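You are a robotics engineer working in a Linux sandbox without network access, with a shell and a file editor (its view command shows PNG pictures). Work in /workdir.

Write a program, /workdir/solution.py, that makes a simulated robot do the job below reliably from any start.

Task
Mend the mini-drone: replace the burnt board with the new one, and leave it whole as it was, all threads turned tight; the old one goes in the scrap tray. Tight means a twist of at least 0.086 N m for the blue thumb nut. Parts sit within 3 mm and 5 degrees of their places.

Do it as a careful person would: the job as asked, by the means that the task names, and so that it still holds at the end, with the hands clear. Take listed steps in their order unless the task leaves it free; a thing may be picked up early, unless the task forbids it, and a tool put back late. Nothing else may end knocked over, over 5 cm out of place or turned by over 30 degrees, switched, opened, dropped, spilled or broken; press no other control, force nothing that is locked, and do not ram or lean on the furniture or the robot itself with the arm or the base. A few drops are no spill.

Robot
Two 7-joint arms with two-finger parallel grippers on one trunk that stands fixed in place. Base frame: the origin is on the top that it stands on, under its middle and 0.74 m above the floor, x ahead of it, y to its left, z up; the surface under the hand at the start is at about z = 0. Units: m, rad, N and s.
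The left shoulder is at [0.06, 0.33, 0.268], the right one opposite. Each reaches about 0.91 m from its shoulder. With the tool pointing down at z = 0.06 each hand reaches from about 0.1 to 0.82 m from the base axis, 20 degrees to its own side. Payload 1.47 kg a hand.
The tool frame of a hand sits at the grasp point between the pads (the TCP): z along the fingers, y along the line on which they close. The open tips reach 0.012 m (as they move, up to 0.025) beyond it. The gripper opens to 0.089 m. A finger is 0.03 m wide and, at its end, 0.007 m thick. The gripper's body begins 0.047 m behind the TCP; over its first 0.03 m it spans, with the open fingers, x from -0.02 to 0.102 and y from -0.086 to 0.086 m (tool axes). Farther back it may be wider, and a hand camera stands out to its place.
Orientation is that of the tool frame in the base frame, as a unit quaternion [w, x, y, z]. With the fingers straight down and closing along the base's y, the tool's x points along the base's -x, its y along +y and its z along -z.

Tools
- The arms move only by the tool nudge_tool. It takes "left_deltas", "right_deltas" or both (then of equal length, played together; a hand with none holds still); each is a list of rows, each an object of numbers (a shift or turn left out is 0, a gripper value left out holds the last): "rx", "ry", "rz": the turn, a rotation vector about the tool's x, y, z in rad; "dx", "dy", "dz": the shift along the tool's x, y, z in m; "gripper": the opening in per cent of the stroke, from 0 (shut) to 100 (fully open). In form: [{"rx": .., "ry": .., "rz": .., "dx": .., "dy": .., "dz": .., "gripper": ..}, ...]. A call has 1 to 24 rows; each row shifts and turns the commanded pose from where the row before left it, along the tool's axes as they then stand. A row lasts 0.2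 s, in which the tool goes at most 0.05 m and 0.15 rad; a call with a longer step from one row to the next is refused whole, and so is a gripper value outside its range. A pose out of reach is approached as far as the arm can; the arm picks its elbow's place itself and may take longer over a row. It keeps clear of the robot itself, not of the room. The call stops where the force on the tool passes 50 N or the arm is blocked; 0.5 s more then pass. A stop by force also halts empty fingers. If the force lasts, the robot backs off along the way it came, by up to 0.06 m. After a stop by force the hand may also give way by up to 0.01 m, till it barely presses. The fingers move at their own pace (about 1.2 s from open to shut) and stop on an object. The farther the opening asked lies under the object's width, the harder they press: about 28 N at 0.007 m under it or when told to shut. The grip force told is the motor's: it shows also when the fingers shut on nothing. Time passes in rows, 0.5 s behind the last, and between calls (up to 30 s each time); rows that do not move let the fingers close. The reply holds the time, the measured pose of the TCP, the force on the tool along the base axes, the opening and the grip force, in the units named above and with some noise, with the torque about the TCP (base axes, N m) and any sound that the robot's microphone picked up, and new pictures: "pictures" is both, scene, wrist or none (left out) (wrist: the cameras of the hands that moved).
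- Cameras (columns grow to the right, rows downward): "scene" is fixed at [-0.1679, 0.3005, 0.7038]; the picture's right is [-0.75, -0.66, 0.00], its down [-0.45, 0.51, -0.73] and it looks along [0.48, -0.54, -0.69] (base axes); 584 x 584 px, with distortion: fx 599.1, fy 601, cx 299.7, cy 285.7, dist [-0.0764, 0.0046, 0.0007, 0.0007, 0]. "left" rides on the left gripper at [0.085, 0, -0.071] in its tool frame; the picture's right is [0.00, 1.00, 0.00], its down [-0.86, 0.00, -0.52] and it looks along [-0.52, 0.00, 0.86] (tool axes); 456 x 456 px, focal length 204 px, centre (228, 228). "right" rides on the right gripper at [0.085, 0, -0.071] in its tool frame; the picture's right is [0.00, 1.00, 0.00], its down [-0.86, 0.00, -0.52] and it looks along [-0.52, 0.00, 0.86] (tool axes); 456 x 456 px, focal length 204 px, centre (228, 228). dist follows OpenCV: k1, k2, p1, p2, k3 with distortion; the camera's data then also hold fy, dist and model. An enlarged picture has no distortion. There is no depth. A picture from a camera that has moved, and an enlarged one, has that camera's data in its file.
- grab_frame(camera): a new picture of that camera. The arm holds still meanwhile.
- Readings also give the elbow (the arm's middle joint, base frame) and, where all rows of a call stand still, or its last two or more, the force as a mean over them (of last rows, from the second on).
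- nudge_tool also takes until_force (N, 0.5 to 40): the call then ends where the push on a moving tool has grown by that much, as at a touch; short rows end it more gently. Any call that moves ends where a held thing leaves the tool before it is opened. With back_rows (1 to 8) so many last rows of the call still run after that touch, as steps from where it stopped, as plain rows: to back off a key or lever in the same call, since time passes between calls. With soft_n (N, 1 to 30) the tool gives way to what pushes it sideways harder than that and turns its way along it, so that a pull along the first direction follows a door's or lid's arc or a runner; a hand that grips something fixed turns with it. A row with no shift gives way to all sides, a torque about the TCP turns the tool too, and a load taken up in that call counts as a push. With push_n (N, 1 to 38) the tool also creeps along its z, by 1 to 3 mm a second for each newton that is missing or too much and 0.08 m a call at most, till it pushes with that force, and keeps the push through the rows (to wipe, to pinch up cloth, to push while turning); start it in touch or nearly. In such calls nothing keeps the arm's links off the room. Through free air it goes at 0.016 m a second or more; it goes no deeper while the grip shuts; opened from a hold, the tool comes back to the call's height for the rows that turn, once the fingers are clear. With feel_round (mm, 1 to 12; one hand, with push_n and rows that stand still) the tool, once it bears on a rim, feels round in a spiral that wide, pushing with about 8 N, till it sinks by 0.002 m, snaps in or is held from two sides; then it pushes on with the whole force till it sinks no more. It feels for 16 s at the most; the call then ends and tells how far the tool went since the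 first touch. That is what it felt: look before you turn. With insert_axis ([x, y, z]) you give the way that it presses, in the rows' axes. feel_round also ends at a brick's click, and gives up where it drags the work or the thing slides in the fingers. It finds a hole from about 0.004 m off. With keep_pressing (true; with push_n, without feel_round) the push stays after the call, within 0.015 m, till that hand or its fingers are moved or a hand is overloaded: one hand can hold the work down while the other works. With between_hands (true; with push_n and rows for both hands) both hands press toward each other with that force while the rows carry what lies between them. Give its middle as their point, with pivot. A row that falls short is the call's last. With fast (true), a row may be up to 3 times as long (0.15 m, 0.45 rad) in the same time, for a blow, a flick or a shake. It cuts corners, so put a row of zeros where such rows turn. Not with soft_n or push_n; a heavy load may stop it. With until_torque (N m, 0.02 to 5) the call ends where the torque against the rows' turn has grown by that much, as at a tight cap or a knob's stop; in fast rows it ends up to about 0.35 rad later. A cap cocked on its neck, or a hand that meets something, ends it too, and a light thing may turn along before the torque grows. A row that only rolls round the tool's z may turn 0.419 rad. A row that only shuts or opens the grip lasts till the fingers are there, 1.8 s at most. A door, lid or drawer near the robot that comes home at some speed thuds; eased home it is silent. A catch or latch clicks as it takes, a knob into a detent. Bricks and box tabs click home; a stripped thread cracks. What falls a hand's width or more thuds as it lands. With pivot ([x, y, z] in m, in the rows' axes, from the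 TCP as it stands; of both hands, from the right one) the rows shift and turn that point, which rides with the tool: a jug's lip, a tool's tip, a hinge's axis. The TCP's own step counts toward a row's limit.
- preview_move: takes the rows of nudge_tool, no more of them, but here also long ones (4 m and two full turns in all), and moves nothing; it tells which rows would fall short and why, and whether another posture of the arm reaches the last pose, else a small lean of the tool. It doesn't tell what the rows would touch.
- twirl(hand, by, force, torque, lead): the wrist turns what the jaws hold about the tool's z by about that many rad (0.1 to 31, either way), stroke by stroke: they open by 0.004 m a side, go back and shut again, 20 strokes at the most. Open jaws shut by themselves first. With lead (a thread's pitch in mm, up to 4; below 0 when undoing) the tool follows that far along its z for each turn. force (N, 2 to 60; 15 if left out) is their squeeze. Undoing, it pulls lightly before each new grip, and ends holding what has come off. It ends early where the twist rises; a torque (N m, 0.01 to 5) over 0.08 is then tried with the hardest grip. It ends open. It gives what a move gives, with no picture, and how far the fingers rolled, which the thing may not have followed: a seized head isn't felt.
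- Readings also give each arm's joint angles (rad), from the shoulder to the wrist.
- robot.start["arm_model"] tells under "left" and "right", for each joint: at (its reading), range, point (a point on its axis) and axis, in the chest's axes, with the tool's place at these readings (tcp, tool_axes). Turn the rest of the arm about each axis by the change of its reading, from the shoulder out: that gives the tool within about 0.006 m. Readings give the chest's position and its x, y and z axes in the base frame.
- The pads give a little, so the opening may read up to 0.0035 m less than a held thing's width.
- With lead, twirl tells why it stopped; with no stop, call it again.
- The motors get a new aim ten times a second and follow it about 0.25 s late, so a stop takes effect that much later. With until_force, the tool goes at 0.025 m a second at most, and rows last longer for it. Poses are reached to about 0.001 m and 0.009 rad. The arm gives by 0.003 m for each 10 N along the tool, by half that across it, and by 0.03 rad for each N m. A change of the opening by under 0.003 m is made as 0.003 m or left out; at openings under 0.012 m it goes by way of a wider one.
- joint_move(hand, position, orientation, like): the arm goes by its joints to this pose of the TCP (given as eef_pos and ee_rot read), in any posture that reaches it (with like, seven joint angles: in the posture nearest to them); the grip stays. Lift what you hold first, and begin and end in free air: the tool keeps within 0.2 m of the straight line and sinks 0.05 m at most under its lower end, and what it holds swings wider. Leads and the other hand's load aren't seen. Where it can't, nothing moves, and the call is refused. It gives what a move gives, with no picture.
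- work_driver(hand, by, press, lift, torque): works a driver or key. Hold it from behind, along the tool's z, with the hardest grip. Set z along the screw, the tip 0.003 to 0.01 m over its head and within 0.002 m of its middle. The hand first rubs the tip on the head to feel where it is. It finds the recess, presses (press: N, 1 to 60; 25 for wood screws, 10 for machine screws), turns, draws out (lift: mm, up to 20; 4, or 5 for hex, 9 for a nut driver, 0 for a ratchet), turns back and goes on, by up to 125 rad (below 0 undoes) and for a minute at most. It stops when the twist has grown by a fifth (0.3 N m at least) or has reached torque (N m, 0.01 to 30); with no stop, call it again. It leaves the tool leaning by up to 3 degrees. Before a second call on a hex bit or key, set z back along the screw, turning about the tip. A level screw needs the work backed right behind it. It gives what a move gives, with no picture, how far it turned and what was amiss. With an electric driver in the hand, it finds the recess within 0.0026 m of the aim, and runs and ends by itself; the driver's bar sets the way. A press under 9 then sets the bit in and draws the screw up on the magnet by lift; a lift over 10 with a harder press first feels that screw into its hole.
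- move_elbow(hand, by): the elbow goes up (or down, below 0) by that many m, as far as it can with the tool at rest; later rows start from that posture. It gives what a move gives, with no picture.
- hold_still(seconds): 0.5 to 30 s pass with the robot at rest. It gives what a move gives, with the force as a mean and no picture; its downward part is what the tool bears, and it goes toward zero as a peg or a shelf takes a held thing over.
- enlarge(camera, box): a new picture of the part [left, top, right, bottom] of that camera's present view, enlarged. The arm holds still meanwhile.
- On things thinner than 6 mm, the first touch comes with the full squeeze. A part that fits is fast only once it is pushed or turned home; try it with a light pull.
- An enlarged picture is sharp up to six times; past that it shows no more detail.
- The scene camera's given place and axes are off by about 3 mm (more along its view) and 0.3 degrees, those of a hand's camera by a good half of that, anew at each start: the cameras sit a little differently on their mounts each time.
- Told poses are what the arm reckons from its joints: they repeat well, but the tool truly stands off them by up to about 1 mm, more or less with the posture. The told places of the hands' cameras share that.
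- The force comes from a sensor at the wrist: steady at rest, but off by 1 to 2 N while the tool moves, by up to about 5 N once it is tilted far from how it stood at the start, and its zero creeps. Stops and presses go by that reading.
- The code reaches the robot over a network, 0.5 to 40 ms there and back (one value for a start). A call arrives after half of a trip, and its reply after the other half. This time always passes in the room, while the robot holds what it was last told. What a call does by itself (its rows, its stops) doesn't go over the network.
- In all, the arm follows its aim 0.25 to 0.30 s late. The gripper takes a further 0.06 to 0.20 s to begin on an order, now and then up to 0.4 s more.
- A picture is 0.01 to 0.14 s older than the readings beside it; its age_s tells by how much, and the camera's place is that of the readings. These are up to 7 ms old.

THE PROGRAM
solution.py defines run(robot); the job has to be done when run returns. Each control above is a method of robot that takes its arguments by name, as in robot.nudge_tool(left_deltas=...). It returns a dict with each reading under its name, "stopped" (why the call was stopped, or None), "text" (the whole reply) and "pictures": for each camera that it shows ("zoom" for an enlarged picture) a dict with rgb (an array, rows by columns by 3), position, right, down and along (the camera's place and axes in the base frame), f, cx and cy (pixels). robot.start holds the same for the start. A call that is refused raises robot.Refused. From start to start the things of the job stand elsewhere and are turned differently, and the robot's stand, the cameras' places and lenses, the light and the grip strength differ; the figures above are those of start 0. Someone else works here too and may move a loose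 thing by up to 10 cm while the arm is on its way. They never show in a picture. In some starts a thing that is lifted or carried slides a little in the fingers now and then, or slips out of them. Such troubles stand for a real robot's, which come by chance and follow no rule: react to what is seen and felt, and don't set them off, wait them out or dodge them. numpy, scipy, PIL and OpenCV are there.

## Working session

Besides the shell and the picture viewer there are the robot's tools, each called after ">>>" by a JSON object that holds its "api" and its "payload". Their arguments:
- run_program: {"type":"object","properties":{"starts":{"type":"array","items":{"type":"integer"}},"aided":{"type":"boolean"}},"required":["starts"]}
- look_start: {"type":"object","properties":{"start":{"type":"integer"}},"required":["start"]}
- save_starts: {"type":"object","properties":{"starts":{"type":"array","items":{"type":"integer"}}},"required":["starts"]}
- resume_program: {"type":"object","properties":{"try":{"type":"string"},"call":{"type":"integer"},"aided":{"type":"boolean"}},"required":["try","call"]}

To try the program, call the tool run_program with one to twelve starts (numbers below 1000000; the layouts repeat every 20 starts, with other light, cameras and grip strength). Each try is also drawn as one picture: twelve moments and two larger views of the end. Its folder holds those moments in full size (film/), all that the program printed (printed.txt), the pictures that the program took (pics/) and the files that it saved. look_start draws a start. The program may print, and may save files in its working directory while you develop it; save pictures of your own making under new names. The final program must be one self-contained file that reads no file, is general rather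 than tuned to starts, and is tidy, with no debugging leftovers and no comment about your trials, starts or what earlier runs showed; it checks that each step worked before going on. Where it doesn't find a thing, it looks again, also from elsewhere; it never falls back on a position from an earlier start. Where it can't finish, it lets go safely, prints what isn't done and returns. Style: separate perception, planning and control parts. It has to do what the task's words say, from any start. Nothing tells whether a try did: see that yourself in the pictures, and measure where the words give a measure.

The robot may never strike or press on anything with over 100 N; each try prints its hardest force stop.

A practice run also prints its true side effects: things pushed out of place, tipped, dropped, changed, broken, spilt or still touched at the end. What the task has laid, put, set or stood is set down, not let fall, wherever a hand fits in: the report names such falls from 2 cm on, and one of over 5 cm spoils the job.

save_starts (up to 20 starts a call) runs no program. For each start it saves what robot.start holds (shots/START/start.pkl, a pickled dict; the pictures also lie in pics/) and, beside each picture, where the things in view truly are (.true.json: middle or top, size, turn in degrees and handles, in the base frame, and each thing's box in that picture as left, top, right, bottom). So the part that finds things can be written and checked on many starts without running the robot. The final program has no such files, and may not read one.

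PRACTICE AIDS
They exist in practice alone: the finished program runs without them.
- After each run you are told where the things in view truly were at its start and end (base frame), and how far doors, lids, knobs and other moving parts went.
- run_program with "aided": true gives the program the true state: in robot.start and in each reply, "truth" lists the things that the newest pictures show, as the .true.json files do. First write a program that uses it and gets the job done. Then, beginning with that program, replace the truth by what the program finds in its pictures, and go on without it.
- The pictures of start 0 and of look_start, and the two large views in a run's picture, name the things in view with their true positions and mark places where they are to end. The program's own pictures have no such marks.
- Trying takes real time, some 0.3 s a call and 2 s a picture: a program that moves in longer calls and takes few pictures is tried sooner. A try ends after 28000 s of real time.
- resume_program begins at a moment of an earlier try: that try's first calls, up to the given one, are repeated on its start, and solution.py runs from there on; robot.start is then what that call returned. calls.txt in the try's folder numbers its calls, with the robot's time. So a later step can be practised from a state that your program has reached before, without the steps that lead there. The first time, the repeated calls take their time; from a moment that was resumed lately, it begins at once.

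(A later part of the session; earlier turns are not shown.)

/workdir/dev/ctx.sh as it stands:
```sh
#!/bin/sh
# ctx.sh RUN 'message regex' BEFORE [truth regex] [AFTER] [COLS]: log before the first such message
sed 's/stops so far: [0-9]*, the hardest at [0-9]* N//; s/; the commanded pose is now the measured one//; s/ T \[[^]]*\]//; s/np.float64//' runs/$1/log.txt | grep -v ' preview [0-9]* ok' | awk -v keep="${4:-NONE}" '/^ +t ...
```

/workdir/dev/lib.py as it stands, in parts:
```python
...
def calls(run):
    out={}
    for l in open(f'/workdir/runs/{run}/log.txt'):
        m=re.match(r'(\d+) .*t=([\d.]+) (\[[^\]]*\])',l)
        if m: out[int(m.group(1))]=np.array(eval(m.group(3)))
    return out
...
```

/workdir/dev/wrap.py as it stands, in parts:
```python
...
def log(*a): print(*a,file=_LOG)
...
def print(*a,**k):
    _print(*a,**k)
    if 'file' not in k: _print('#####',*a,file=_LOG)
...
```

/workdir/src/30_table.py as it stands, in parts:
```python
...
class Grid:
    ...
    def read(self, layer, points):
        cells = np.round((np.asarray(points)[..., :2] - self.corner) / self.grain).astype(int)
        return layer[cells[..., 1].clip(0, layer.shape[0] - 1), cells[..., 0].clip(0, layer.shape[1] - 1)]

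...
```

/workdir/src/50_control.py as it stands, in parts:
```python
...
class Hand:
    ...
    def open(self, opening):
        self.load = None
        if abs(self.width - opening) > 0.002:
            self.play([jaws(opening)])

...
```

>>> {"api": "run_program", "payload": {"starts": [0,1,2,3,5,6,7,8,11,13], "aided": true}}

```text
start 0: the program ran to its end; ended at 257 s after 193 calls; force stops 0; side effects: none; picture: runs/022_start0/film.png
truly, at the start (base frame, m): ducted frame middle [0.204, -0.113, 0.03], turned -78.0 degrees; new board middle [0.353, -0.087, 0.005], turned 112.0 degrees; drone canopy middle [0.205, -0.113, 0.043], turned -78.0 degrees; blue thumb nut middle [0.174, -0.119, 0.059], turned -78.0 degrees; blue thumb nut middle [0.235, -0.106, 0.059], turned -78.0 degrees; burnt board middle [0.205, -0.113, 0.038], turned -78.0 degrees; scrap tray top [0.23, -0.3, 0.004], turned -93.0 degrees; scrap tray middle [0.23, -0.3, 0.011], turned -93.0 degrees; mini-drone leaflet middle [0.525, -0.149, 0.133], turned -94.0 degrees; lithium cell middle [0.381, 0.193, 0.041], turned -90.0 degrees; lithium cell middle [0.329, 0.193, 0.041], turned -90.0 degrees; lithium cell middle [0.381, 0.245, 0.041], turned -90.0 degrees; spares pad middle [0.23, 0.06, 0.004], turned -86.0 degrees; lithium cell middle [0.329, 0.245, 0.041], turned -90.0 degrees; cell stand middle [0.355, 0.245, 0.009], turned -90.0 degrees; lithium cell middle [0.381, 0.297, 0.041], turned -90.0 degrees
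truly, at the end (base frame, m): ducted frame middle [0.203, -0.11, 0.03], turned -77.0 degrees; new board middle [0.353, -0.087, 0.005], turned 112.0 degrees; drone canopy middle [0.204, -0.11, 0.043], turned -77.0 degrees; blue thumb nut middle [0.336, -0.212, 0.008], turned -2.0 degrees; blue thumb nut middle [0.234, -0.103, 0.059], turned -77.0 degrees; burnt board middle [0.204, -0.11, 0.038], turned -77.0 degrees; scrap tray top [0.23, -0.3, 0.004], turned -93.0 degrees; mini-drone leaflet middle [0.525, -0.149, 0.133], turned -94.0 degrees; spares pad middle [0.23, 0.06, 0.004], turned -86.0 degrees; lithium cell middle [0.329, 0.193, 0.041], turned -90.0 degrees; lithium cell middle [0.381, 0.193, 0.041], turned -90.0 degrees; scrap tray middle [0.23, -0.3, 0.011], turned -93.0 degrees; lithium cell middle [0.329, 0.245, 0.041], turned -90.0 degrees; red socket cap middle [0.243, 0.21, 0.014], turned -90.0 degrees; lithium cell middle [0.381, 0.245, 0.041], turned -90.0 degrees; brass thumb nut middle [0.187, 0.21, 0.012], turned 90.0 degrees
done look 19
done take 73
DROP [ 356. -156.  110.] [([344.0, -199.0, 6.0], -48.0, 180), ([235.0, -104.0, 59.0], -78.0, 0)] 81
recover the arm didn't get through: out of reach 135
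recover the arm didn't get through: out of reach 157
recover the arm didn't get through: out of reach 164
recover the arm didn't get through: out of reach 183
recover the arm didn't get through: out of reach 190

start 1: the program ran to its end; ended at 537 s after 465 calls; force stops 0; side effects: none; picture: runs/022_start1/film.png
truly, at the start (base frame, m): ducted frame middle [0.184, -0.179, 0.03], turned -92.0 degrees; new board middle [0.264, 0.024, 0.01], turned 142.0 degrees; drone canopy middle [0.185, -0.179, 0.043], turned -92.0 degrees; blue thumb nut middle [0.154, -0.177, 0.059], turned -92.0 degrees; blue thumb nut middle [0.216, -0.18, 0.059], turned -92.0 degrees; burnt board middle [0.185, -0.179, 0.038], turned -92.0 degrees; scrap tray top [0.23, -0.35, 0.004], turned -93.0 degrees; mini-drone leaflet middle [0.543, -0.163, 0.133], turned -89.0 degrees; spares pad middle [0.312, -0.004, 0.004], turned -108.0 degrees; scrap tray middle [0.23, -0.35, 0.011], turned -93.0 degrees; lithium cell middle [0.381, 0.143, 0.041], turned -90.0 degrees; lithium cell middle [0.329, 0.143, 0.041], turned -90.0 degrees; lithium cell middle [0.381, 0.195, 0.041], turned -90.0 degrees; lithium cell middle [0.329, 0.195, 0.041], turned -90.0 degrees; red socket cap middle [0.243, 0.16, 0.014], turned -90.0 degrees; cell stand middle [0.355, 0.195, 0.009], turned -90.0 degrees
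truly, at the end (base frame, m): ducted frame middle [0.185, -0.178, 0.03], turned -91.0 degrees; new board middle [0.264, 0.024, 0.01], turned 142.0 degrees; drone canopy middle [0.186, -0.178, 0.043], turned -91.0 degrees; blue thumb nut middle [0.278, -0.452, 0.008], turned 23.0 degrees; blue thumb nut middle [0.217, -0.178, 0.059], turned -91.0 degrees; burnt board middle [0.186, -0.178, 0.038], turned -91.0 degrees; scrap tray top [0.23, -0.35, 0.004], turned -93.0 degrees; scrap tray middle [0.23, -0.35, 0.011], turned -93.0 degrees; spares pad middle [0.312, -0.004, 0.004], turned -108.0 degrees; mini-drone leaflet middle [0.543, -0.163, 0.133], turned -89.0 degrees; lithium cell middle [0.381, 0.143, 0.041], turned -90.0 degrees; small parts board middle [0.215, 0.195, 0.01], turned -90.0 degrees; lithium cell middle [0.381, 0.195, 0.041], turned -90.0 degrees
done look 19
done take 77
DROP [200.   5. 110.] [([236.0, 74.0, 6.0], 176.0, 180), ([217.0, -178.0, 59.0], -91.0, 0)] 84
done recover 173
HELD [([356.0, -108.0, 46.0], -112.0, 0), ([217.0, -178.0, 59.0], -91.0, 0)]
DROP [179.  -7. 135.] [([163.0, -1.0, 6.0], -108.0, 0), ([217.0, -178.0, 59.0], -91.0, 0)] 181
done recover 197
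HELD [([163.0, -1.0, 46.0], -108.0, 0), ([217.0, -178.0, 59.0], -91.0, 0)]
DROP [ 357. -248.  135.] [([278.0, -452.0, 8.0], 23.0, 90), ([217.0, -178.0, 59.0], -91.0, 0)] 205
recover the first nut isn't in view 251
recover the first nut isn't in view 298
recover the first nut isn't in view 354
recover the first nut isn't in view 406
recover the first nut isn't in view 462

start 2: the program ran to its end; ended at 416 s after 261 calls; force stops 0; side effects: none; picture: runs/022_start2/film.png
truly, at the start (base frame, m): ducted frame middle [0.352, -0.105, 0.03], turned -82.0 degrees; new board middle [0.176, -0.166, 0.005], turned 26.0 degrees; drone canopy middle [0.353, -0.105, 0.043], turned -82.0 degrees; blue thumb nut middle [0.322, -0.109, 0.059], turned -82.0 degrees; blue thumb nut middle [0.384, -0.1, 0.059], turned -82.0 degrees; burnt board middle [0.353, -0.105, 0.038], turned -82.0 degrees; scrap tray top [0.23, -0.3, 0.004], turned -93.0 degrees; mini-drone leaflet middle [0.569, -0.115, 0.133], turned -90.0 degrees; lithium cell middle [0.381, 0.193, 0.041], turned -90.0 degrees; lithium cell middle [0.329, 0.193, 0.041], turned -90.0 degrees; lithium cell middle [0.381, 0.245, 0.041], turned -90.0 degrees; lithium cell middle [0.329, 0.245, 0.041], turned -90.0 degrees; cell stand middle [0.355, 0.245, 0.009], turned -90.0 degrees; spares pad middle [0.23, 0.06, 0.004], turned -86.0 degrees; lithium cell middle [0.381, 0.297, 0.041], turned -90.0 degrees; lithium cell middle [0.329, 0.297, 0.041], turned -90.0 degrees
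truly, at the end (base frame, m): ducted frame middle [0.352, -0.104, 0.03], turned -82.0 degrees; new board middle [0.176, -0.166, 0.005], turned 26.0 degrees; drone canopy middle [0.353, -0.104, 0.043], turned -82.0 degrees; blue thumb nut middle [0.216, -0.193, 0.008], turned -31.0 degrees; blue thumb nut middle [0.383, -0.099, 0.059], turned -82.0 degrees; burnt board middle [0.353, -0.104, 0.038], turned -82.0 degrees; scrap tray top [0.23, -0.3, 0.004], turned -93.0 degrees; mini-drone leaflet middle [0.569, -0.115, 0.133], turned -90.0 degrees; spares pad middle [0.23, 0.06, 0.004], turned -86.0 degrees; scrap tray middle [0.23, -0.3, 0.011], turned -93.0 degrees; cell stand middle [0.355, 0.245, 0.009], turned -90.0 degrees; small parts board middle [0.215, 0.245, 0.01], turned -90.0 degrees
done look 19
done take 73
DROP [190. -81. 110.] [([216.0, -193.0, 8.0], -31.0, 45), ([383.0, -99.0, 59.0], -82.0, 0)] 81
recover the first nut isn't in view 113
recover the first nut isn't in view 141
recover the first nut isn't in view 183
recover the first nut isn't in view 216
recover the first nut isn't in view 258

start 3: the program crashed; ended at 319 s after 212 calls; force stops 0; side effects: whoop nut is still touched; picture: runs/022_start3/film.png
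truly, at the start (base frame, m): ducted frame middle [0.237, -0.117, 0.03], turned -91.0 degrees; drone canopy middle [0.238, -0.117, 0.043], turned -91.0 degrees; blue thumb nut middle [0.207, -0.117, 0.059], turned -91.0 degrees; blue thumb nut middle [0.269, -0.118, 0.059], turned -91.0 degrees; burnt board middle [0.238, -0.117, 0.038], turned -91.0 degrees; scrap tray top [0.23, -0.3, 0.004], turned -93.0 degrees; mini-drone leaflet middle [0.509, -0.219, 0.133], turned -77.0 degrees; scrap tray middle [0.23, -0.3, 0.011], turned -93.0 degrees; lithium cell middle [0.381, 0.193, 0.041], turned -90.0 degrees; lithium cell middle [0.329, 0.193, 0.041], turned -90.0 degrees; lithium cell middle [0.381, 0.245, 0.041], turned -90.0 degrees; spares pad middle [0.217, 0.087, 0.004], turned -102.0 degrees; lithium cell middle [0.329, 0.245, 0.041], turned -90.0 degrees; cell stand middle [0.355, 0.245, 0.009], turned -90.0 degrees
truly, at the end (base frame, m): ducted frame middle [0.237, -0.116, 0.03], turned -89.0 degrees; new board middle [0.202, 0.12, 0.013], turned 38.0 degrees; drone canopy middle [0.238, -0.116, 0.043], turned -89.0 degrees; blue thumb nut middle [0.33, -0.251, 0.114], turned -141.0 degrees; blue thumb nut middle [0.269, -0.115, 0.059], turned -89.0 degrees; scrap tray top [0.23, -0.3, 0.004], turned -93.0 degrees; scrap tray middle [0.23, -0.3, 0.011], turned -93.0 degrees; mini-drone leaflet middle [0.509, -0.219, 0.133], turned -77.0 degrees; spares pad middle [0.217, 0.087, 0.004], turned -102.0 degrees
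done look 19
done take 73
DROP [315.  66. 135.] [([257.0, 155.0, 6.0], 120.0, 180), ([269.0, -115.0, 59.0], -89.0, 0)] 81
done recover 153
HELD [([416.0, 66.0, 47.0], -5.0, 0), ([269.0, -115.0, 59.0], -89.0, 0)]
DROP [347.  67.  80.] [([229.0, -3.0, 6.0], -141.0, 0), ([269.0, -115.0, 59.0], -89.0, 0)] 162
done recover 210
HELD [([306.0, 36.0, 46.0], -141.0, 0), ([269.0, -115.0, 59.0], -89.0, 0)]
Traceback (most recent call last):
  File "solution.py", line 1894, in run
    hand.go(T@pose(axes=turn([rng.uniform(-.3,.3),rng.uniform(-.5,.5),0])) if MODE=='nut' else T)
    ~~~~~~~^^^^^^^^^^^^^^^^^^^^^^^^^^^^^^^^^^^^^^^^^^^^^^^^^^^^^^^^^^^^^^^^^^^^^^^^^^^^^^^^^^^^^^
  File "solution.py", line 1837, in g
    r=f(*a,**k); log('   ',name,show(a,r)); return r
  File "solution.py", line 1184, in go
    raise Setback(f"the arm didn't get through: {stopped or 'out of reach'}")
<run_path>.Setback: the arm didn't get through: out of reach

start 5: the program ran to its end; ended at 365 s after 249 calls; force stops 0; side effects: none; picture: runs/022_start5/film.png
truly, at the start (base frame, m): ducted frame middle [0.211, -0.162, 0.03], turned -98.0 degrees; new board middle [0.458, -0.169, 0.005], turned -76.0 degrees; drone canopy middle [0.212, -0.162, 0.043], turned -98.0 degrees; blue thumb nut middle [0.181, -0.158, 0.059], turned -98.0 degrees; blue thumb nut middle [0.243, -0.166, 0.059], turned -98.0 degrees; burnt board middle [0.212, -0.162, 0.038], turned -98.0 degrees; scrap tray top [0.28, -0.35, 0.004], turned -93.0 degrees; scrap tray middle [0.28, -0.35, 0.011], turned -93.0 degrees; mini-drone leaflet middle [0.61, -0.151, 0.133], turned -89.0 degrees; lithium cell middle [0.431, 0.143, 0.041], turned -90.0 degrees; lithium cell middle [0.379, 0.143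, 0.041], turned -90.0 degrees; lithium cell middle [0.431, 0.195, 0.041], turned -90.0 degrees; spares pad middle [0.28, 0.01, 0.004], turned -86.0 degrees; lithium cell middle [0.379, 0.195, 0.041], turned -90.0 degrees; cell stand middle [0.405, 0.195, 0.009], turned -90.0 degrees; lithium cell middle [0.431, 0.247, 0.041], turned -90.0 degrees
truly, at the end (base frame, m): ducted frame middle [0.211, -0.161, 0.03], turned -96.0 degrees; new board middle [0.458, -0.169, 0.005], turned -76.0 degrees; drone canopy middle [0.212, -0.161, 0.043], turned -96.0 degrees; blue thumb nut middle [0.346, -0.238, 0.006], turned 88.0 degrees; blue thumb nut middle [0.242, -0.164, 0.059], turned -96.0 degrees; burnt board middle [0.212, -0.161, 0.038], turned -96.0 degrees; scrap tray top [0.28, -0.35, 0.004], turned -93.0 degrees; scrap tray middle [0.28, -0.35, 0.011], turned -93.0 degrees; mini-drone leaflet middle [0.61, -0.151, 0.133], turned -89.0 degrees; spares pad middle [0.28, 0.01, 0.004], turned -86.0 degrees; lithium cell middle [0.379, 0.143, 0.041], turned -90.0 degrees; lithium cell middle [0.431, 0.143, 0.041], turned -90.0 degrees; red socket cap middle [0.293, 0.16, 0.014], turned -90.0 degrees
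done look 19
done take 73
DROP [ 387. -258.   80.] [([459.0, -277.0, 6.0], -157.0, 0), ([242.0, -164.0, 59.0], -96.0, 0)] 81
done recover 112
HELD [([450.0, -270.0, 44.0], -157.0, 0), ([242.0, -164.0, 59.0], -96.0, 0)]
DROP [ 380. -194.  135.] [([409.0, -209.0, 8.0], -110.0, 90), ([242.0, -164.0, 59.0], -96.0, 0)] 120
done recover 159
HELD [([367.0, -213.0, 46.0], 172.0, 0), ([242.0, -164.0, 59.0], -96.0, 0)]
DROP [ 399. -216.  135.] [([317.0, -207.0, 6.0], -3.0, 180), ([242.0, -164.0, 59.0], -96.0, 0)] 167
done recover 238
HELD [([378.0, -203.0, 46.0], 88.0, 0), ([242.0, -164.0, 59.0], -96.0, 0)]

start 6: the program ran to its end; ended at 299 s after 199 calls; force stops 0; side effects: none; picture: runs/022_start6/film.png
truly, at the start (base frame, m): ducted frame middle [0.236, -0.102, 0.03], turned -89.0 degrees; new board middle [0.374, -0.105, 0.005], turned 124.0 degrees; drone canopy middle [0.237, -0.102, 0.043], turned -89.0 degrees; blue thumb nut middle [0.206, -0.103, 0.059], turned -89.0 degrees; blue thumb nut middle [0.268, -0.102, 0.059], turned -89.0 degrees; burnt board middle [0.237, -0.102, 0.038], turned -89.0 degrees; scrap tray top [0.23, -0.3, 0.004], turned -93.0 degrees; mini-drone leaflet middle [0.548, -0.091, 0.133], turned -86.0 degrees; lithium cell middle [0.381, 0.193, 0.041], turned -90.0 degrees; scrap tray middle [0.23, -0.3, 0.011], turned -93.0 degrees; lithium cell middle [0.329, 0.193, 0.041], turned -90.0 degrees; spares pad middle [0.23, 0.06, 0.004], turned -86.0 degrees; cell stand middle [0.355, 0.245, 0.009], turned -90.0 degrees; red socket cap middle [0.243, 0.21, 0.014], turned -90.0 degrees; small parts board middle [0.215, 0.245, 0.01], turned -90.0 degrees
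truly, at the end (base frame, m): ducted frame middle [0.236, -0.102, 0.03], turned -88.0 degrees; new board middle [0.374, -0.105, 0.005], turned 124.0 degrees; drone canopy middle [0.237, -0.102, 0.043], turned -88.0 degrees; blue thumb nut middle [0.358, -0.207, 0.006], turned 84.0 degrees; blue thumb nut middle [0.268, -0.102, 0.059], turned -88.0 degrees; burnt board middle [0.237, -0.102, 0.038], turned -88.0 degrees; scrap tray top [0.23, -0.3, 0.004], turned -93.0 degrees; mini-drone leaflet middle [0.55, -0.091, 0.133], turned -86.0 degrees; scrap tray middle [0.23, -0.3, 0.011], turned -93.0 degrees; spares pad middle [0.23, 0.06, 0.004], turned -86.0 degrees; lithium cell middle [0.381, 0.193, 0.041], turned -90.0 degrees; lithium cell middle [0.329, 0.193, 0.041], turned -90.0 degrees
done look 19
done take 73
DROP [347.  36. 135.] [([343.0, 41.0, 6.0], 106.0, 0), ([268.0, -102.0, 59.0], -88.0, 0)] 80
done recover 96
HELD [([342.0, 41.0, 46.0], 106.0, 0), ([268.0, -102.0, 59.0], -88.0, 0)]
DROP [357.  15.  80.] [([398.0, 49.0, 6.0], -26.0, 0), ([268.0, -102.0, 59.0], -88.0, 0)] 104
recover the fingers met something by the first nut 116
done recover 135
HELD [([399.0, 49.0, 46.0], -25.0, 0), ([268.0, -102.0, 59.0], -88.0, 0)]
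DROP [347.  24.  80.] [([336.0, 38.0, 8.0], 52.0, 90), ([268.0, -102.0, 59.0], -88.0, 0)] 144
done recover 188
HELD [([347.0, 72.0, 46.0], 84.0, 0), ([268.0, -102.0, 59.0], -88.0, 0)]

start 7: the program ran to its end; ended at 237 s after 157 calls; force stops 0; side effects: none; picture: runs/022_start7/film.png
truly, at the start (base frame, m): ducted frame middle [0.267, -0.113, 0.03], turned -101.0 degrees; new board middle [0.399, 0.062, 0.005], turned 116.0 degrees; drone canopy middle [0.268, -0.113, 0.043], turned -101.0 degrees; blue thumb nut middle [0.237, -0.107, 0.059], turned -101.0 degrees; blue thumb nut middle [0.298, -0.119, 0.059], turned -101.0 degrees; burnt board middle [0.268, -0.113, 0.038], turned -101.0 degrees; scrap tray top [0.28, -0.3, 0.004], turned -93.0 degrees; mini-drone leaflet middle [0.568, -0.152, 0.133], turned -82.0 degrees; lithium cell middle [0.431, 0.193, 0.041], turned -90.0 degrees; scrap tray middle [0.28, -0.3, 0.011], turned -93.0 degrees; lithium cell middle [0.379, 0.193, 0.041], turned -90.0 degrees; spares pad middle [0.28, 0.06, 0.004], turned -86.0 degrees; lithium cell middle [0.431, 0.245, 0.041], turned -90.0 degrees; lithium cell middle [0.379, 0.245, 0.041], turned -90.0 degrees; cell stand middle [0.405, 0.245, 0.009], turned -90.0 degrees; red socket cap middle [0.293, 0.21, 0.014], turned -90.0 degrees
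truly, at the end (base frame, m): ducted frame middle [0.267, -0.113, 0.03], turned -101.0 degrees; new board middle [0.399, 0.062, 0.005], turned 116.0 degrees; drone canopy middle [0.268, -0.113, 0.043], turned -101.0 degrees; blue thumb nut middle [0.377, 0.003, 0.006], turned -156.0 degrees; blue thumb nut middle [0.299, -0.119, 0.059], turned -101.0 degrees; burnt board middle [0.269, -0.114, 0.038], turned -101.0 degrees; scrap tray top [0.28, -0.3, 0.004], turned -93.0 degrees; spares pad middle [0.28, 0.06, 0.004], turned -86.0 degrees; lithium cell middle [0.379, 0.193, 0.041], turned -90.0 degrees; lithium cell middle [0.431, 0.193, 0.041], turned -90.0 degrees; mini-drone leaflet middle [0.568, -0.152, 0.133], turned -82.0 degrees; lithium cell middle [0.379, 0.245, 0.041], turned -90.0 degrees; red socket cap middle [0.293, 0.21, 0.014], turned -90.0 degrees; lithium cell middle [0.431, 0.245, 0.041], turned -90.0 degrees; cell stand middle [0.405, 0.245, 0.009], turned -90.0 degrees; brass thumb nut middle [0.237, 0.21, 0.012], turned 90.0 degrees
done look 19
done take 73
DROP [190.  46. 135.] [([182.0, 32.0, 6.0], -8.0, 0), ([299.0, -119.0, 59.0], -101.0, 0)] 80
done recover 96
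HELD [([182.0, 33.0, 47.0], -8.0, 0), ([299.0, -119.0, 59.0], -101.0, 0)]
DROP [ 378. -269.  135.] [([378.0, -276.0, 6.0], -143.0, 0), ([299.0, -119.0, 59.0], -101.0, 0)] 105
done recover 121
HELD [([378.0, -276.0, 46.0], -143.0, 0), ([299.0, -119.0, 59.0], -101.0, 0)]
DROP [ 399. -269.  135.] [([396.0, -266.0, 6.0], -156.0, 0), ([299.0, -119.0, 59.0], -101.0, 0)] 130
done recover 146
HELD [([396.0, -266.0, 46.0], -156.0, 0), ([299.0, -119.0, 59.0], -101.0, 0)]

start 8: the program crashed; ended at 350 s after 225 calls; force stops 0; side effects: whoop nut is still touched; picture: runs/022_start8/film.png
truly, at the start (base frame, m): ducted frame middle [0.288, -0.127, 0.03], turned -93.0 degrees; new board middle [0.148, 0.02, 0.013], turned -42.0 degrees; drone canopy middle [0.289, -0.127, 0.043], turned -93.0 degrees; blue thumb nut middle [0.258, -0.126, 0.059], turned -93.0 degrees; blue thumb nut middle [0.32, -0.129, 0.059], turned -93.0 degrees; burnt board middle [0.289, -0.127, 0.038], turned -93.0 degrees; scrap tray top [0.23, -0.3, 0.004], turned -93.0 degrees; mini-drone leaflet middle [0.564, -0.056, 0.133], turned -91.0 degrees; lithium cell middle [0.381, 0.193, 0.041], turned -90.0 degrees; lithium cell middle [0.329, 0.193, 0.041], turned -90.0 degrees; lithium cell middle [0.381, 0.245, 0.041], turned -90.0 degrees; scrap tray middle [0.23, -0.3, 0.011], turned -93.0 degrees; lithium cell middle [0.329, 0.245, 0.041], turned -90.0 degrees; cell stand middle [0.355, 0.245, 0.009], turned -90.0 degrees; spares pad middle [0.167, 0.046, 0.004], turned -93.0 degrees; lithium cell middle [0.381, 0.297, 0.041], turned -90.0 degrees
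truly, at the end (base frame, m): ducted frame middle [0.288, -0.124, 0.03], turned -91.0 degrees; new board middle [0.148, 0.02, 0.013], turned -42.0 degrees; drone canopy middle [0.289, -0.124, 0.043], turned -91.0 degrees; blue thumb nut middle [0.326, -0.146, 0.113], turned -42.0 degrees; blue thumb nut middle [0.32, -0.124, 0.059], turned -91.0 degrees; burnt board middle [0.289, -0.124, 0.038], turned -91.0 degrees; scrap tray top [0.23, -0.3, 0.004], turned -93.0 degrees; scrap tray middle [0.23, -0.3, 0.011], turned -93.0 degrees; spares pad middle [0.167, 0.046, 0.004], turned -93.0 degrees; mini-drone leaflet middle [0.604, -0.064, 0.133], turned -90.0 degrees; lithium cell middle [0.329, 0.193, 0.041], turned -90.0 degrees; lithium cell middle [0.381, 0.193, 0.041], turned -90.0 degrees; red socket cap middle [0.243, 0.21, 0.014], turned -90.0 degrees; brass thumb nut middle [0.187, 0.21, 0.012], turned 90.0 degrees; lithium cell middle [0.329, 0.245, 0.041], turned -90.0 degrees; lithium cell middle [0.381, 0.245, 0.041], turned -90.0 degrees
done look 19
done take 73
DROP [295.  87. 135.] [([300.0, 88.0, 8.0], 30.0, 90), ([321.0, -126.0, 59.0], -91.0, 0)] 81
done recover 122
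HELD [([269.0, 46.0, 47.0], 40.0, 0), ([321.0, -126.0, 59.0], -91.0, 0)]
DROP [315.  78. 110.] [([292.0, 29.0, 6.0], -99.0, 180), ([321.0, -126.0, 59.0], -91.0, 0)] 130
done recover 223
HELD [([271.0, 74.0, 46.0], -79.0, 0), ([320.0, -124.0, 59.0], -91.0, 0)]
Traceback (most recent call last):
  File "solution.py", line 1894, in run
    hand.go(T@pose(axes=turn([rng.uniform(-.3,.3),rng.uniform(-.5,.5),0])) if MODE=='nut' else T)
    ~~~~~~~^^^^^^^^^^^^^^^^^^^^^^^^^^^^^^^^^^^^^^^^^^^^^^^^^^^^^^^^^^^^^^^^^^^^^^^^^^^^^^^^^^^^^^
  File "solution.py", line 1837, in g
    r=f(*a,**k); log('   ',name,show(a,r)); return r
  File "solution.py", line 1184, in go
    raise Setback(f"the arm didn't get through: {stopped or 'out of reach'}")
<run_path>.Setback: the arm didn't get through: out of reach

start 11: the program ran to its end; ended at 406 s after 375 calls; force stops 0; side effects: none; picture: runs/022_start11/film.png
truly, at the start (base frame, m): ducted frame middle [0.267, -0.115, 0.03], turned -98.0 degrees; new board middle [0.139, 0.111, 0.011], turned 121.0 degrees; drone canopy middle [0.268, -0.115, 0.043], turned -98.0 degrees; blue thumb nut middle [0.237, -0.111, 0.059], turned -98.0 degrees; blue thumb nut middle [0.299, -0.12, 0.059], turned -98.0 degrees; burnt board middle [0.268, -0.115, 0.038], turned -98.0 degrees; scrap tray top [0.23, -0.3, 0.004], turned -93.0 degrees; mini-drone leaflet middle [0.55, -0.087, 0.133], turned -93.0 degrees; lithium cell middle [0.381, 0.193, 0.041], turned -90.0 degrees; lithium cell middle [0.329, 0.193, 0.041], turned -90.0 degrees; lithium cell middle [0.381, 0.245, 0.041], turned -90.0 degrees; scrap tray middle [0.23, -0.3, 0.011], turned -93.0 degrees; lithium cell middle [0.329, 0.245, 0.041], turned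 -90.0 degrees; cell stand middle [0.355, 0.245, 0.009], turned -90.0 degrees; lithium cell middle [0.381, 0.297, 0.041], turned -90.0 degrees; lithium cell middle [0.329, 0.297, 0.041], turned -90.0 degrees
truly, at the end (base frame, m): ducted frame middle [0.268, -0.115, 0.03], turned -96.0 degrees; new board middle [0.139, 0.111, 0.011], turned 121.0 degrees; drone canopy middle [0.269, -0.115, 0.043], turned -96.0 degrees; blue thumb nut middle [0.353, -0.408, 0.006], turned -135.0 degrees; blue thumb nut middle [0.3, -0.118, 0.059], turned -96.0 degrees; burnt board middle [0.269, -0.115, 0.038], turned -96.0 degrees; scrap tray top [0.23, -0.3, 0.004], turned -93.0 degrees; scrap tray middle [0.23, -0.3, 0.011], turned -93.0 degrees; mini-drone leaflet middle [0.55, -0.087, 0.133], turned -93.0 degrees; spares pad middle [0.192, 0.098, 0.004], turned -72.0 degrees; lithium cell middle [0.329, 0.193, 0.041], turned -90.0 degrees; red socket cap middle [0.243, 0.21, 0.014], turned -90.0 degrees; brass thumb nut middle [0.187, 0.21, 0.012], turned 90.0 degrees; cell stand middle [0.355, 0.245, 0.009], turned -90.0 degrees; small parts board middle [0.215, 0.245, 0.01], turned -90.0 degrees; purple fuse middle [0.243, 0.28, 0.024], turned -90.0 degrees
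done look 19
done take 73
DROP [ 347. -278.  135.] [([353.0, -408.0, 6.0], -135.0, 180), ([300.0, -118.0, 59.0], -96.0, 0)] 80
recover the first nut isn't in view 136
recover the first nut isn't in view 193
recover the first nut isn't in view 254
recover the first nut isn't in view 311
recover the first nut isn't in view 372

start 13: the program ran to its end; ended at 420 s after 295 calls; force stops 0; side effects: none; picture: runs/022_start13/film.png
truly, at the start (base frame, m): ducted frame middle [0.19, -0.119, 0.03], turned -78.0 degrees; new board middle [0.272, 0.136, 0.013], turned 5.0 degrees; drone canopy middle [0.191, -0.119, 0.043], turned -78.0 degrees; blue thumb nut middle [0.16, -0.126, 0.059], turned -78.0 degrees; blue thumb nut middle [0.221, -0.113, 0.059], turned -78.0 degrees; burnt board middle [0.191, -0.119, 0.038], turned -78.0 degrees; scrap tray top [0.23, -0.3, 0.004], turned -93.0 degrees; scrap tray middle [0.23, -0.3, 0.011], turned -93.0 degrees; mini-drone leaflet middle [0.459, -0.155, 0.133], turned -88.0 degrees; lithium cell middle [0.381, 0.193, 0.041], turned -90.0 degrees; lithium cell middle [0.329, 0.193, 0.041], turned -90.0 degrees; spares pad middle [0.264, 0.091, 0.004], turned -71.0 degrees; lithium cell middle [0.381, 0.245, 0.041], turned -90.0 degrees; lithium cell middle [0.329, 0.245, 0.041], turned -90.0 degrees; cell stand middle [0.355, 0.245, 0.009], turned -90.0 degrees; lithium cell middle [0.381, 0.297, 0.041], turned -90.0 degrees
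truly, at the end (base frame, m): ducted frame middle [0.188, -0.122, 0.03], turned -77.0 degrees; new board middle [0.273, 0.136, 0.013], turned 5.0 degrees; drone canopy middle [0.189, -0.122, 0.043], turned -77.0 degrees; blue thumb nut middle [0.319, -0.163, 0.006], turned -128.0 degrees; blue thumb nut middle [0.219, -0.115, 0.059], turned -77.0 degrees; burnt board middle [0.189, -0.121, 0.038], turned -77.0 degrees; scrap tray top [0.226, -0.301, 0.004], turned -94.0 degrees; mini-drone leaflet middle [0.459, -0.155, 0.133], turned -88.0 degrees; scrap tray middle [0.226, -0.301, 0.011], turned -94.0 degrees; spares pad middle [0.265, 0.092, 0.004], turned -71.0 degrees; lithium cell middle [0.329, 0.193, 0.041], turned -90.0 degrees; lithium cell middle [0.381, 0.193, 0.041], turned -90.0 degrees; red socket cap middle [0.243, 0.21, 0.014], turned -90.0 degrees; brass thumb nut middle [0.187, 0.21, 0.012], turned 90.0 degrees; lithium cell middle [0.329, 0.245, 0.041], turned -90.0 degrees; lithium cell middle [0.381, 0.245, 0.041], turned -90.0 degrees
done look 19
done take 73
DROP [179.  57.  80.] [([156.0, -18.0, 8.0], 113.0, 45), ([221.0, -113.0, 59.0], -77.0, 0)] 80
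recover the first nut isn't where it was 132
done recover 183
HELD [([328.0, -303.0, 46.0], -58.0, 0), ([222.0, -114.0, 59.0], -77.0, 0)]
DROP [294.  15. 135.] [([330.0, -83.0, 6.0], -170.0, 180), ([222.0, -114.0, 59.0], -77.0, 0)] 191
recover the arm didn't get through: out of reach 263
recover the arm didn't get through: out of reach 269
recover the arm didn't get through: out of reach 274
recover the arm didn't get through: out of reach 280
recover the arm didn't get through: out of reach 285
```

```bash
cd /workdir && dev/ctx.sh 022_start0 'recover the arm' 30 NONE 0 250 | grep -v "fit " ; echo; dev/ctx.sh 022_start13 'recover the arm' 14 NONE 0 250 | grep -v "fit "; echo; grep -v truth runs/022_start8/log.txt | tail -4 | cut -c1-330
```

```text
    go [0.1, 0.1, -0.0, 0.0, 0.0, -0.0]
119 enlarge {'camera': 'left', 'box': [189, 242, 265, 318]}
    check_grip (0.32, array([-8.5799, -0.    , 14.4571]), (-0.0))
120 nudge 7  {'until_force': 6} t=194.1 [0.3508, -0.151, 0.0403] q7 0.805 w 0.0156 F [0.2, -0.1, 0.2] 
121 nudge 5   t=195.7 [0.3508, -0.1511, 0.0373] q7 0.803 w 0.0156 F [0.15, -0.23, 0.22] 
    go [0.6, 0.3, 0.4, 0.2, 0.1, 0.1]
122 nudge 12  {'until_force': 3.0} t=197.0 [0.3509, -0.1508, 0.035] q7 0.803 w 0.0156 F [0.1, 0.0, 0.6] stopped in row 4 (left hand): the force on the tool changed by as much as was asked; the commanded pose now lies on the row's line, as far along a
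    lower 10.07
123 nudge 4   t=198.3 [0.3503, -0.1511, 0.0756] q7 0.78 w 0.0156 F [0.2, -0.2, 0.2] 
125 nudge 14   t=202.1 [0.3364, -0.202, 0.0707] q7 0.744 E [0.1339, 0.0591, 0.366] w 0.0156 F [0.29, -0.16, 0.14] 
    go [-0.0, 0.2, 0.8, -0.0, 0.0, 0.2]
126 enlarge {'camera': 'left', 'box': [189, 242, 265, 318]}
    check_grip (0.32, array([-8.5799, -0.    , 14.4571]), (-0.0))
127 nudge 7  {'until_force': 6} t=204.2 [0.336, -0.2021, 0.0409] q7 0.702 w 0.0156 F [0.1, 0.1, 0.2] 
128 nudge 6   t=205.9 [0.3363, -0.202, 0.0378] q7 0.696 w 0.0156 F [0.13, -0.08, 0.18] 
    go [-0.1, 0.2, 0.9, -0.0, 0.0, 0.2]
129 nudge 12  {'until_force': 3.0} t=208.7 [0.3364, -0.2012, 0.0255] q7 0.691 w 0.0156 F [0.0, -0.1, 1.0] stopped in row 11 (left hand): the force on the tool changed by as much as was asked; the commanded pose now lies on the row's line, as far alon
    lower 0.57
130 nudge 1 [29]  t=209.9 [0.3364, -0.2012, 0.0254] q7 0.691 w 0.0257 F [0.14, -0.13, 0.44] 
131 nudge 4   t=211.2 [0.3369, -0.1662, 0.0436] q7 0.6 w 0.0257 F [0.3, -0.1, 0.2] 
133 nudge 16   t=215.0 [0.338, -0.1548, 0.1163] q7 2.173 E [0.161, 0.059, 0.339] w 0.0257 F [-0.05, -0.2, -0.11] 
    go [0.4, 0.8, 0.3, 0.1, 0.2, 0.1]
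134 enlarge {'camera': 'left', 'box': [188, 99, 268, 179]}
135 nudge 7   t=215.9 [0.3369, -0.1663, 0.1158] q7 2.339 w 0.0257 F [0.2, 0.0, 0.1] left hand out of reach, approached as far as the arm can: row 1 (row 1: joint 6 at its end (1 is at the shoulder); short by 0.019 m and 0.0 rad)
##### recover the arm didn't get through: out of reach 135

    check_grip (0.12, array([-7.9216, -0.    , 13.4873]), (0.1))
255 nudge 7  {'until_force': 6} t=384.7 [0.2987, -0.2039, 0.0406] q7 -0.244 w 0.0155 F [1.3, 0.7, 5.8] 
256 nudge 5   t=386.3 [0.2986, -0.2041, 0.0392] q7 -0.246 w 0.0155 F [0.5, 1.19, 7.94] 
257 nudge 5   t=387.8 [0.2989, -0.2038, 0.0395] q7 -0.244 w 0.0155 F [1.72, 2.66, 13.27] 
    go [0.6, 0.4, 2.7, 0.6, 0.4, 2.7]
258 nudge 12  {'until_force': 3.0} t=389.0 [0.2989, -0.2038, 0.0394] q7 -0.246 w 0.0155 F [0.8, 1.6, 5.6] stopped in row 3 (left hand): the force on the tool changed by as much as was asked; the commanded pose now lies on the row's line, as far along
    lower 14.65
259 nudge 4   t=390.3 [0.2984, -0.2039, 0.0784] q7 -0.241 w 0.0155 F [0.4, 0.1, 0.9] 
260 preview 5 fall short: row 3 (row 3: the arm would meet the other arm; short by 0.006 m and 0.157 rad; another posture of the arm reaches the last pose)
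261 preview 5 fall short: row 3 (row 3: the arm would meet the other arm; short by 0.005 m and 0.105 rad; another posture of the arm reaches the last pose)
263 nudge 18   t=393.3 [0.3197, -0.1588, 0.1351] q7 -0.634 E [0.1092, 0.0901, 0.4371] w 0.0155 F [0.1, -0.1, 1.2] left hand out of reach, approached as far as the arm can: row 11 (row 11: the arm would meet the other arm; short by 0.006 m and 0.122 r
##### recover the arm didn't get through: out of reach 263

##### done recover 223
224 grab_frame {'camera': 'left'}
##### HELD [([271.0, 74.0, 46.0], -79.0, 0), ([320.0, -124.0, 59.0], -91.0, 0)]
225 nudge 24   t=350.2 [0.3254, -0.1491, 0.1347] q7 -2.012 E [0.1872, 0.066, 0.3221] w 0.016 F [0.5, 0.5, -0.3] T [-0.08, 0.08, -0.01] left hand out of reach, approached as far as the arm can: row 13 (row 13: joint 6 at its end (1 is at the shoulder); short by 0.013 m and 0.035 rad) | hardest press of base, trunk or arm so far: 
```

```bash
cd /workdir && python - <<'EOF'
import re,numpy as np
for s in (8,6,13,0,3,1,5):
    print('start',s)
    for l in open(f'runs/022_start{s}/log.txt'):
        m=re.match(r'(\d+) (\w+) (\d+).*t=([\d.]+) (\[[^\]]*\]).* F (\[[^\]]*\]) T \[[^\]]*\] ?(.*)',l)
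        if m and int(m.group(1))>80:
            F=np.array(eval(m.group(6)))
            if np.linalg.norm(F)>4.5 or 'thud' in l or 'knock' in l: print('  ',m.group(1),m.group(2),m.group(3),m.group(5),F,m.group(7)[:70])
EOF
```

```text
start 8
   161 nudge 5 [0.3272, -0.2915, 0.0393] [ 0.26 -0.2   5.35] 
   162 nudge 5 [0.3266, -0.2917, 0.0392] [ 1.29 -2.08  7.81] 
start 6
start 13
   186 nudge 1 [0.2942, 0.0151, 0.1348] [ 0.33 -0.02  0.13] heard: thud
   224 nudge 5 [0.3142, -0.2511, 0.0398] [0.66 1.17 6.91] 
   225 nudge 5 [0.3137, -0.2517, 0.0393] [ 0.14  1.75 11.47] 
   226 nudge 12 [0.3136, -0.2519, 0.0406] [0.4 0.8 5.5] stopped in row 1 (left hand): the force on the tool changed by as much
   255 nudge 7 [0.2987, -0.2039, 0.0406] [1.3 0.7 5.8] 
   256 nudge 5 [0.2986, -0.2041, 0.0392] [0.5  1.19 7.94] 
   257 nudge 5 [0.2989, -0.2038, 0.0395] [ 1.72  2.66 13.27] 
   258 nudge 12 [0.2989, -0.2038, 0.0394] [0.8 1.6 5.6] stopped in row 3 (left hand): the force on the tool changed by as much
start 0
   112 nudge 5 [0.3509, -0.2569, 0.0403] [ 1.03 -1.02  6.08] 
   113 nudge 5 [0.3509, -0.257, 0.04] [ 0.12  0.07 11.4 ] 
start 3
start 1
   176 nudge 1 [0.1784, -0.0067, 0.1344] [ 0.31 -0.35  0.35] heard: thud
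   200 nudge 1 [0.3568, -0.2475, 0.1338] [ 0.06 -0.38 -0.01] heard: thud
start 5
   115 nudge 1 [0.3802, -0.1941, 0.1352] [ 0.   -0.38  0.08] heard: thud
   162 nudge 1 [0.3996, -0.2162, 0.1345] [-0.2  -0.47 -0.51] heard: thud
```

```bash
cd /workdir && grep -v truth runs/022_start0/log.txt | grep -A16 'reach 135' | grep -v "fit "| sed 's/ F \[[^]]*\] T \[[^]]*\]//' | cut -c1-260; echo ...;  grep -v truth runs/022_start0/log.txt | grep -B5 -A8 'reach 157' | grep -v "fit "| sed 's/ F \[[^]]*\] T \[[^]]*\]//' | cut -c1-260; echo;  grep -v truth runs/022_start13/log.txt | grep -A8 'reach 263' | grep -v "fit "| sed 's/ F \[[^]]*\] T \[[^]]*\]//' | cut -c1-260; grep -h -o "hardest press.*" runs/022*/log.txt | sort | uniq -c; grep -h -o "hardest press.*" runs/021*/log.txt | sort | uniq -c; grep -m1 -n "hardest press" runs/022_start8/log.txt | cut -c1-100
```

```text
##### recover the arm didn't get through: out of reach 135
136 nudge 1 [38]  t=217.1 [0.3369, -0.1663, 0.1158] q7 2.339 w 0.0337 
137 nudge 3   t=218.0 [0.337, -0.1651, 0.1275] q7 2.293 w 0.0337 left hand out of reach, approached as far as the arm can: row 2 (row 2: joint 6 at its end (1 is at the shoulder); short by 0.008 m and 0.0 rad)
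138 nudge 9  {'until_force': 6} t=220.4 [0.3327, -0.1259, 0.127] q7 1.997 w 0.0337 
139 nudge 2   t=221.3 [0.3327, -0.1258, 0.1348] q7 2.004 w 0.0337 
140 move_ 0  {'hand': 'left', 'by': 0.2} t=222.8 [0.3329, -0.1259, 0.135] q7 2.311 E [0.1591, 0.0898, 0.4129] w 0.0337 left hand out of reach, approached as far as the arm can: row 1
141 preview 3 fall short: row 3 (row 3: the arm is stretched; short by 0.051 m and 0.0 rad; another posture of the arm reaches the last pose)
142 preview 4 fall short: row 4 (row 4: joint 6, 7 at its end (1 is at the shoulder); short by 0.048 m and 0.0 rad; another posture of the arm reaches the last pose
143 preview 4 fall short: row 2, 3, 4 (row 2: the arm is stretched; short by 0.033 m and 0.384 rad; another posture of the arm reaches the last pose)
144 preview 5 fall short: row 2, 3, 4, 5 (row 2: joint 6, 7 at its end (1 is at the shoulder); short by 0.014 m and 0.209 rad; another posture of the arm reaches th
145 preview 5 fall short: row 1, 2, 3, 4, 5 (row 1: the arm is stretched; short by 0.003 m and 0.035 rad; another posture of the arm reaches the last pose)
146 preview 6 fall short: row 2, 3, 4, 5, 6 (row 2: joint 6, 7 at its end (1 is at the shoulder); short by 0.022 m and 0.367 rad; another posture of the arm reaches
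147 preview 7 fall short: row 2, 3, 4, 5, 6, 7 (row 2: joint 6, 7 at its end (1 is at the shoulder); short by 0.022 m and 0.454 rad; another posture of the arm reac
148 preview 3 fall short: row 1, 2, 3 (row 1: the arm is stretched; short by 0.053 m and 0.0 rad; another posture of the arm reaches the last pose)
149 preview 4 fall short: row 1, 2, 3, 4 (row 1: the arm is stretched; short by 0.007 m and 0.052 rad; another posture of the arm reaches the last pose)
150 preview 4 fall short: row 1, 2, 3, 4 (row 1: the arm is stretched; short by 0.007 m and 0.052 rad; another posture of the arm reaches the last pose)
151 preview 5 fall short: row 2, 3, 4, 5 (row 2: joint 6, 7 at its end (1 is at the shoulder); short by 0.02 m and 0.332 rad; another posture of the arm reaches the
...
154 nudge 12   t=227.5 [0.3, -0.0507, 0.3292] q7 2.356 w 0.0887 
    go [0.0, -0.7, -0.8, -0.0, -0.2, -0.2]
155 grab_frame {'camera': 'left'}
156 nudge 16   t=229.3 [0.3141, -0.0639, 0.328] q7 3.047 E [0.141, 0.132, 0.4762] w 0.0887 left hand out of reach, approached as far as the arm can: row 6 (row 6: joint 6, 7 at its end (1 is at the shoulder); short by 0.004 m and 0.087 rad)
157 nudge 10   t=230.1 [0.3147, -0.0633, 0.3273] q7 3.072 w 0.0887 left hand out of reach, approached as far as the arm can: row 1 (row 1: joint 6, 7 at its end (1 is at the shoulder); short by 0.004 m and 0.105 rad)
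##### recover the arm didn't get through: out of reach 157
158 nudge 1 [100]  t=230.8 [0.3146, -0.0634, 0.3272] q7 3.072 w 0.0887 
159 nudge 2   t=231.8 [0.3146, -0.0634, 0.3273] q7 3.072 w 0.0887 
160 move_ 0  {'hand': 'left', 'by': 0.2} t=232.7 [0.3147, -0.0634, 0.3273] q7 3.072 E [0.138, 0.1341, 0.478] w 0.0887 left hand out of reach, approached as far as the arm can: row 1
161 nudge 11   t=235.4 [0.3003, -0.0505, 0.3304] q7 2.34 w 0.0887 
    go [0.3, -0.5, 0.4, 0.1, -0.1, 0.1]
162 grab_frame {'camera': 'left'}
163 nudge 16   t=237.2 [0.314, -0.0638, 0.3288] q7 3.068 E [0.1428, 0.1349, 0.4769] w 0.0887 left hand out of reach, approached as far as the arm can: row 6 (row 6: joint 6, 7 at its end (1 is at the shoulder); short by 0.004 m and 0.105 rad)
164 nudge 10   t=237.9 [0.3139, -0.0634, 0.3277] q7 3.081 w 0.0887 left hand out of reach, approached as far as the arm can: row 1 (row 1: joint 6, 7 at its end (1 is at the shoulder); short by 0.004 m and 0.105 rad)

##### recover the arm didn't get through: out of reach 263
264 nudge 2   t=394.2 [0.3198, -0.1587, 0.1349] q7 -0.634 w 0.0155 
265 move_ 0  {'hand': 'left', 'by': 0.2} t=395.1 [0.3198, -0.1587, 0.135] q7 -0.634 E [0.1092, 0.0901, 0.4371] w 0.0155 left hand out of reach, approached as far as the arm can: row 1
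266 enlarge {'camera': 'left', 'box': [189, 242, 265, 318]}
    check_grip (0.21, array([-7.9216, -0.    , 13.4873]), np.float64(0.1))
267 preview 4 fall short: row 1, 2, 3, 4 (row 1: the arm would meet the robot's body; short by 0.011 m and 0.017 rad; another posture of the arm reaches the last po
     28 hardest press of base, trunk or arm so far: 54 N | stops so far: 1
      1 hardest press of base, trunk or arm so far: 54 N | stops so far: 1 | stopped in row 11 (left hand): the force on the tool changed by as much as was asked; the commanded pose now lies on the row's line, as far along as the tool got
      1 hardest press of base, trunk or arm so far: 54 N | stops so far: 1 | stopped in row 7 (left hand): the arm was blocked (forearm on something outside); the commanded pose is now the measured one
      1 hardest press of base, trunk or arm so far: 54 N | stops so far: 1 | stopped in row 9 (left hand): the force on the tool changed by as much as was asked; the commanded pose now lies on the row's line, as far along as the tool got
570:171 nudge 7  {'until_force': 6} t=277.7 [0.2664, 0.0381, 0.048] q7 0.267 w 0.016 F [0.4, 0.9, 0.
```

```bash
cd /workdir && grep -v truth runs/022_start8/log.txt | grep -B22 -A3 -m1 'forearm on' | grep -v "fit \|  go "| sed 's/ T \[[^]]*\]//' | cut -c1-200; python - <<'EOF'
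import json,glob
print(open('/workdir/runs/022_start8/calls.txt').read().split('\n')[160:163])
import pickle
s=pickle.load(open('/workdir/shots/0/start.pkl','rb')); print(s['arm_model']['left'])
EOF
```

```text
    check_grip (0.08, array([-8.2707, -0.    , 13.696 ]), np.float64(-0.0))
160 nudge 7  {'until_force': 6} t=261.6 [0.3269, -0.2912, 0.0411] q7 0.112 w 0.016 F [-0.3, -0.9, 2.6] 
161 nudge 5   t=263.2 [0.3272, -0.2915, 0.0393] q7 0.11 w 0.016 F [0.26, -0.2, 5.35] 
162 nudge 5   t=264.8 [0.3266, -0.2917, 0.0392] q7 0.115 w 0.016 F [1.29, -2.08, 7.81] 
163 nudge 12  {'until_force': 3.0} t=266.0 [0.3261, -0.2908, 0.0398] q7 0.115 w 0.016 F [0.8, -0.8, 3.6] stopped in row 3 (left hand): the force on the tool changed by as much as was asked; the comman
    lower 15.05
164 nudge 4   t=267.4 [0.3253, -0.2883, 0.0789] q7 0.075 w 0.016 F [-0.1, 0.1, -0.5] 
165 preview 5 fall short: row 3, 4, 5 (row 3: the arm would meet the robot's body; short by 0.068 m and 0.0 rad; no clear posture reaches the last pose from here; i
166 preview 7 ok
167 nudge 24   t=273.2 [0.2644, 0.0416, 0.0634] q7 0.255 E [0.2939, 0.177, 0.3711] w 0.016 F [0.35, 0.74, 0.29] 
168 nudge 1   t=274.0 [0.2644, 0.0416, 0.0634] q7 0.257 w 0.016 F [0.34, 0.81, 0.64] 
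169 nudge 5   t=275.6 [0.266, 0.0391, 0.0696] q7 0.284 w 0.016 F [0.4, 0.74, 0.63] 
170 enlarge {'camera': 'left', 'box': [189, 242, 265, 318]}
    check_grip (0.17, array([-8.2707, -0.    , 13.696 ]), np.float64(-0.0))
171 nudge 7  {'until_force': 6} t=277.7 [0.2664, 0.0381, 0.048] q7 0.267 w 0.016 F [0.4, 0.9, 0.6] the left forearm leant on something, up to 55 N | hardest press of base, trunk or arm so far: 54 N | 
172 nudge 3   t=278.9 [0.2667, 0.038, 0.0879] q7 0.298 w 0.016 F [0.2, 0.6, 0.3] the left forearm leant on something, up to 13 N | hardest press of base, trunk or arm so far: 54 N | stops so far: 1
173 preview 7 ok
174 nudge 24   t=284.6 [0.4183, -0.0137, 0.0703] q7 -0.035 E [0.1688, 0.127, 0.457] w 0.016 F [0.1, -0.1, -0.6] hardest press of base, trunk or arm so far: 54 N | stops so far: 1
['161 263.2 s nudge_tool', '162 264.8 s nudge_tool', '163 266.0 s nudge_tool']
{'at': [0.53459, 0.16738, 0.185, 1.59558, -0.03124, 1.38143, -2.4185], 'range': [[-3.05433, 3.05433], [-2.02458, 2.05949], [-3.05433, 3.05433], [-0.05236, 3.15905], [-3.05433, 3.05433], [-1.65806, 3.10669], [-3.05433, 3.05433]], 'point': [[0.06, 0.33, 0.0], [0.06, 0.33, 0.0], [0.102, 0.3051, 0.2889], [0.1409, 0.2709, 0.2803], [0.4056, 0.0405, 0.2919], [0.4056, 0.0405, 0.2919], [0.4626, -0.0098, 0.1949]], 'axis': [[0.0, 0.0, -1.0], [0.5095, 0.8605, 0.0], [-0.1434, 0.0849, -0.986], [0.6569, 0.7533, -0.0307], [-0.7364, 0.6498, 0.1883], [0.6617, 0.7498, -0.0001], [0.0, 0.0, 1.0]], 'slides': [False, False, False, False, False, False, False], 'tcp': [0.4626, -0.0098, 0.0451], 'tool_axes': [[-1.0, -0.0002, 0.0], [-0.0002, 1.0, 0.0], [0.0, 0.0, -1.0]]}
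```

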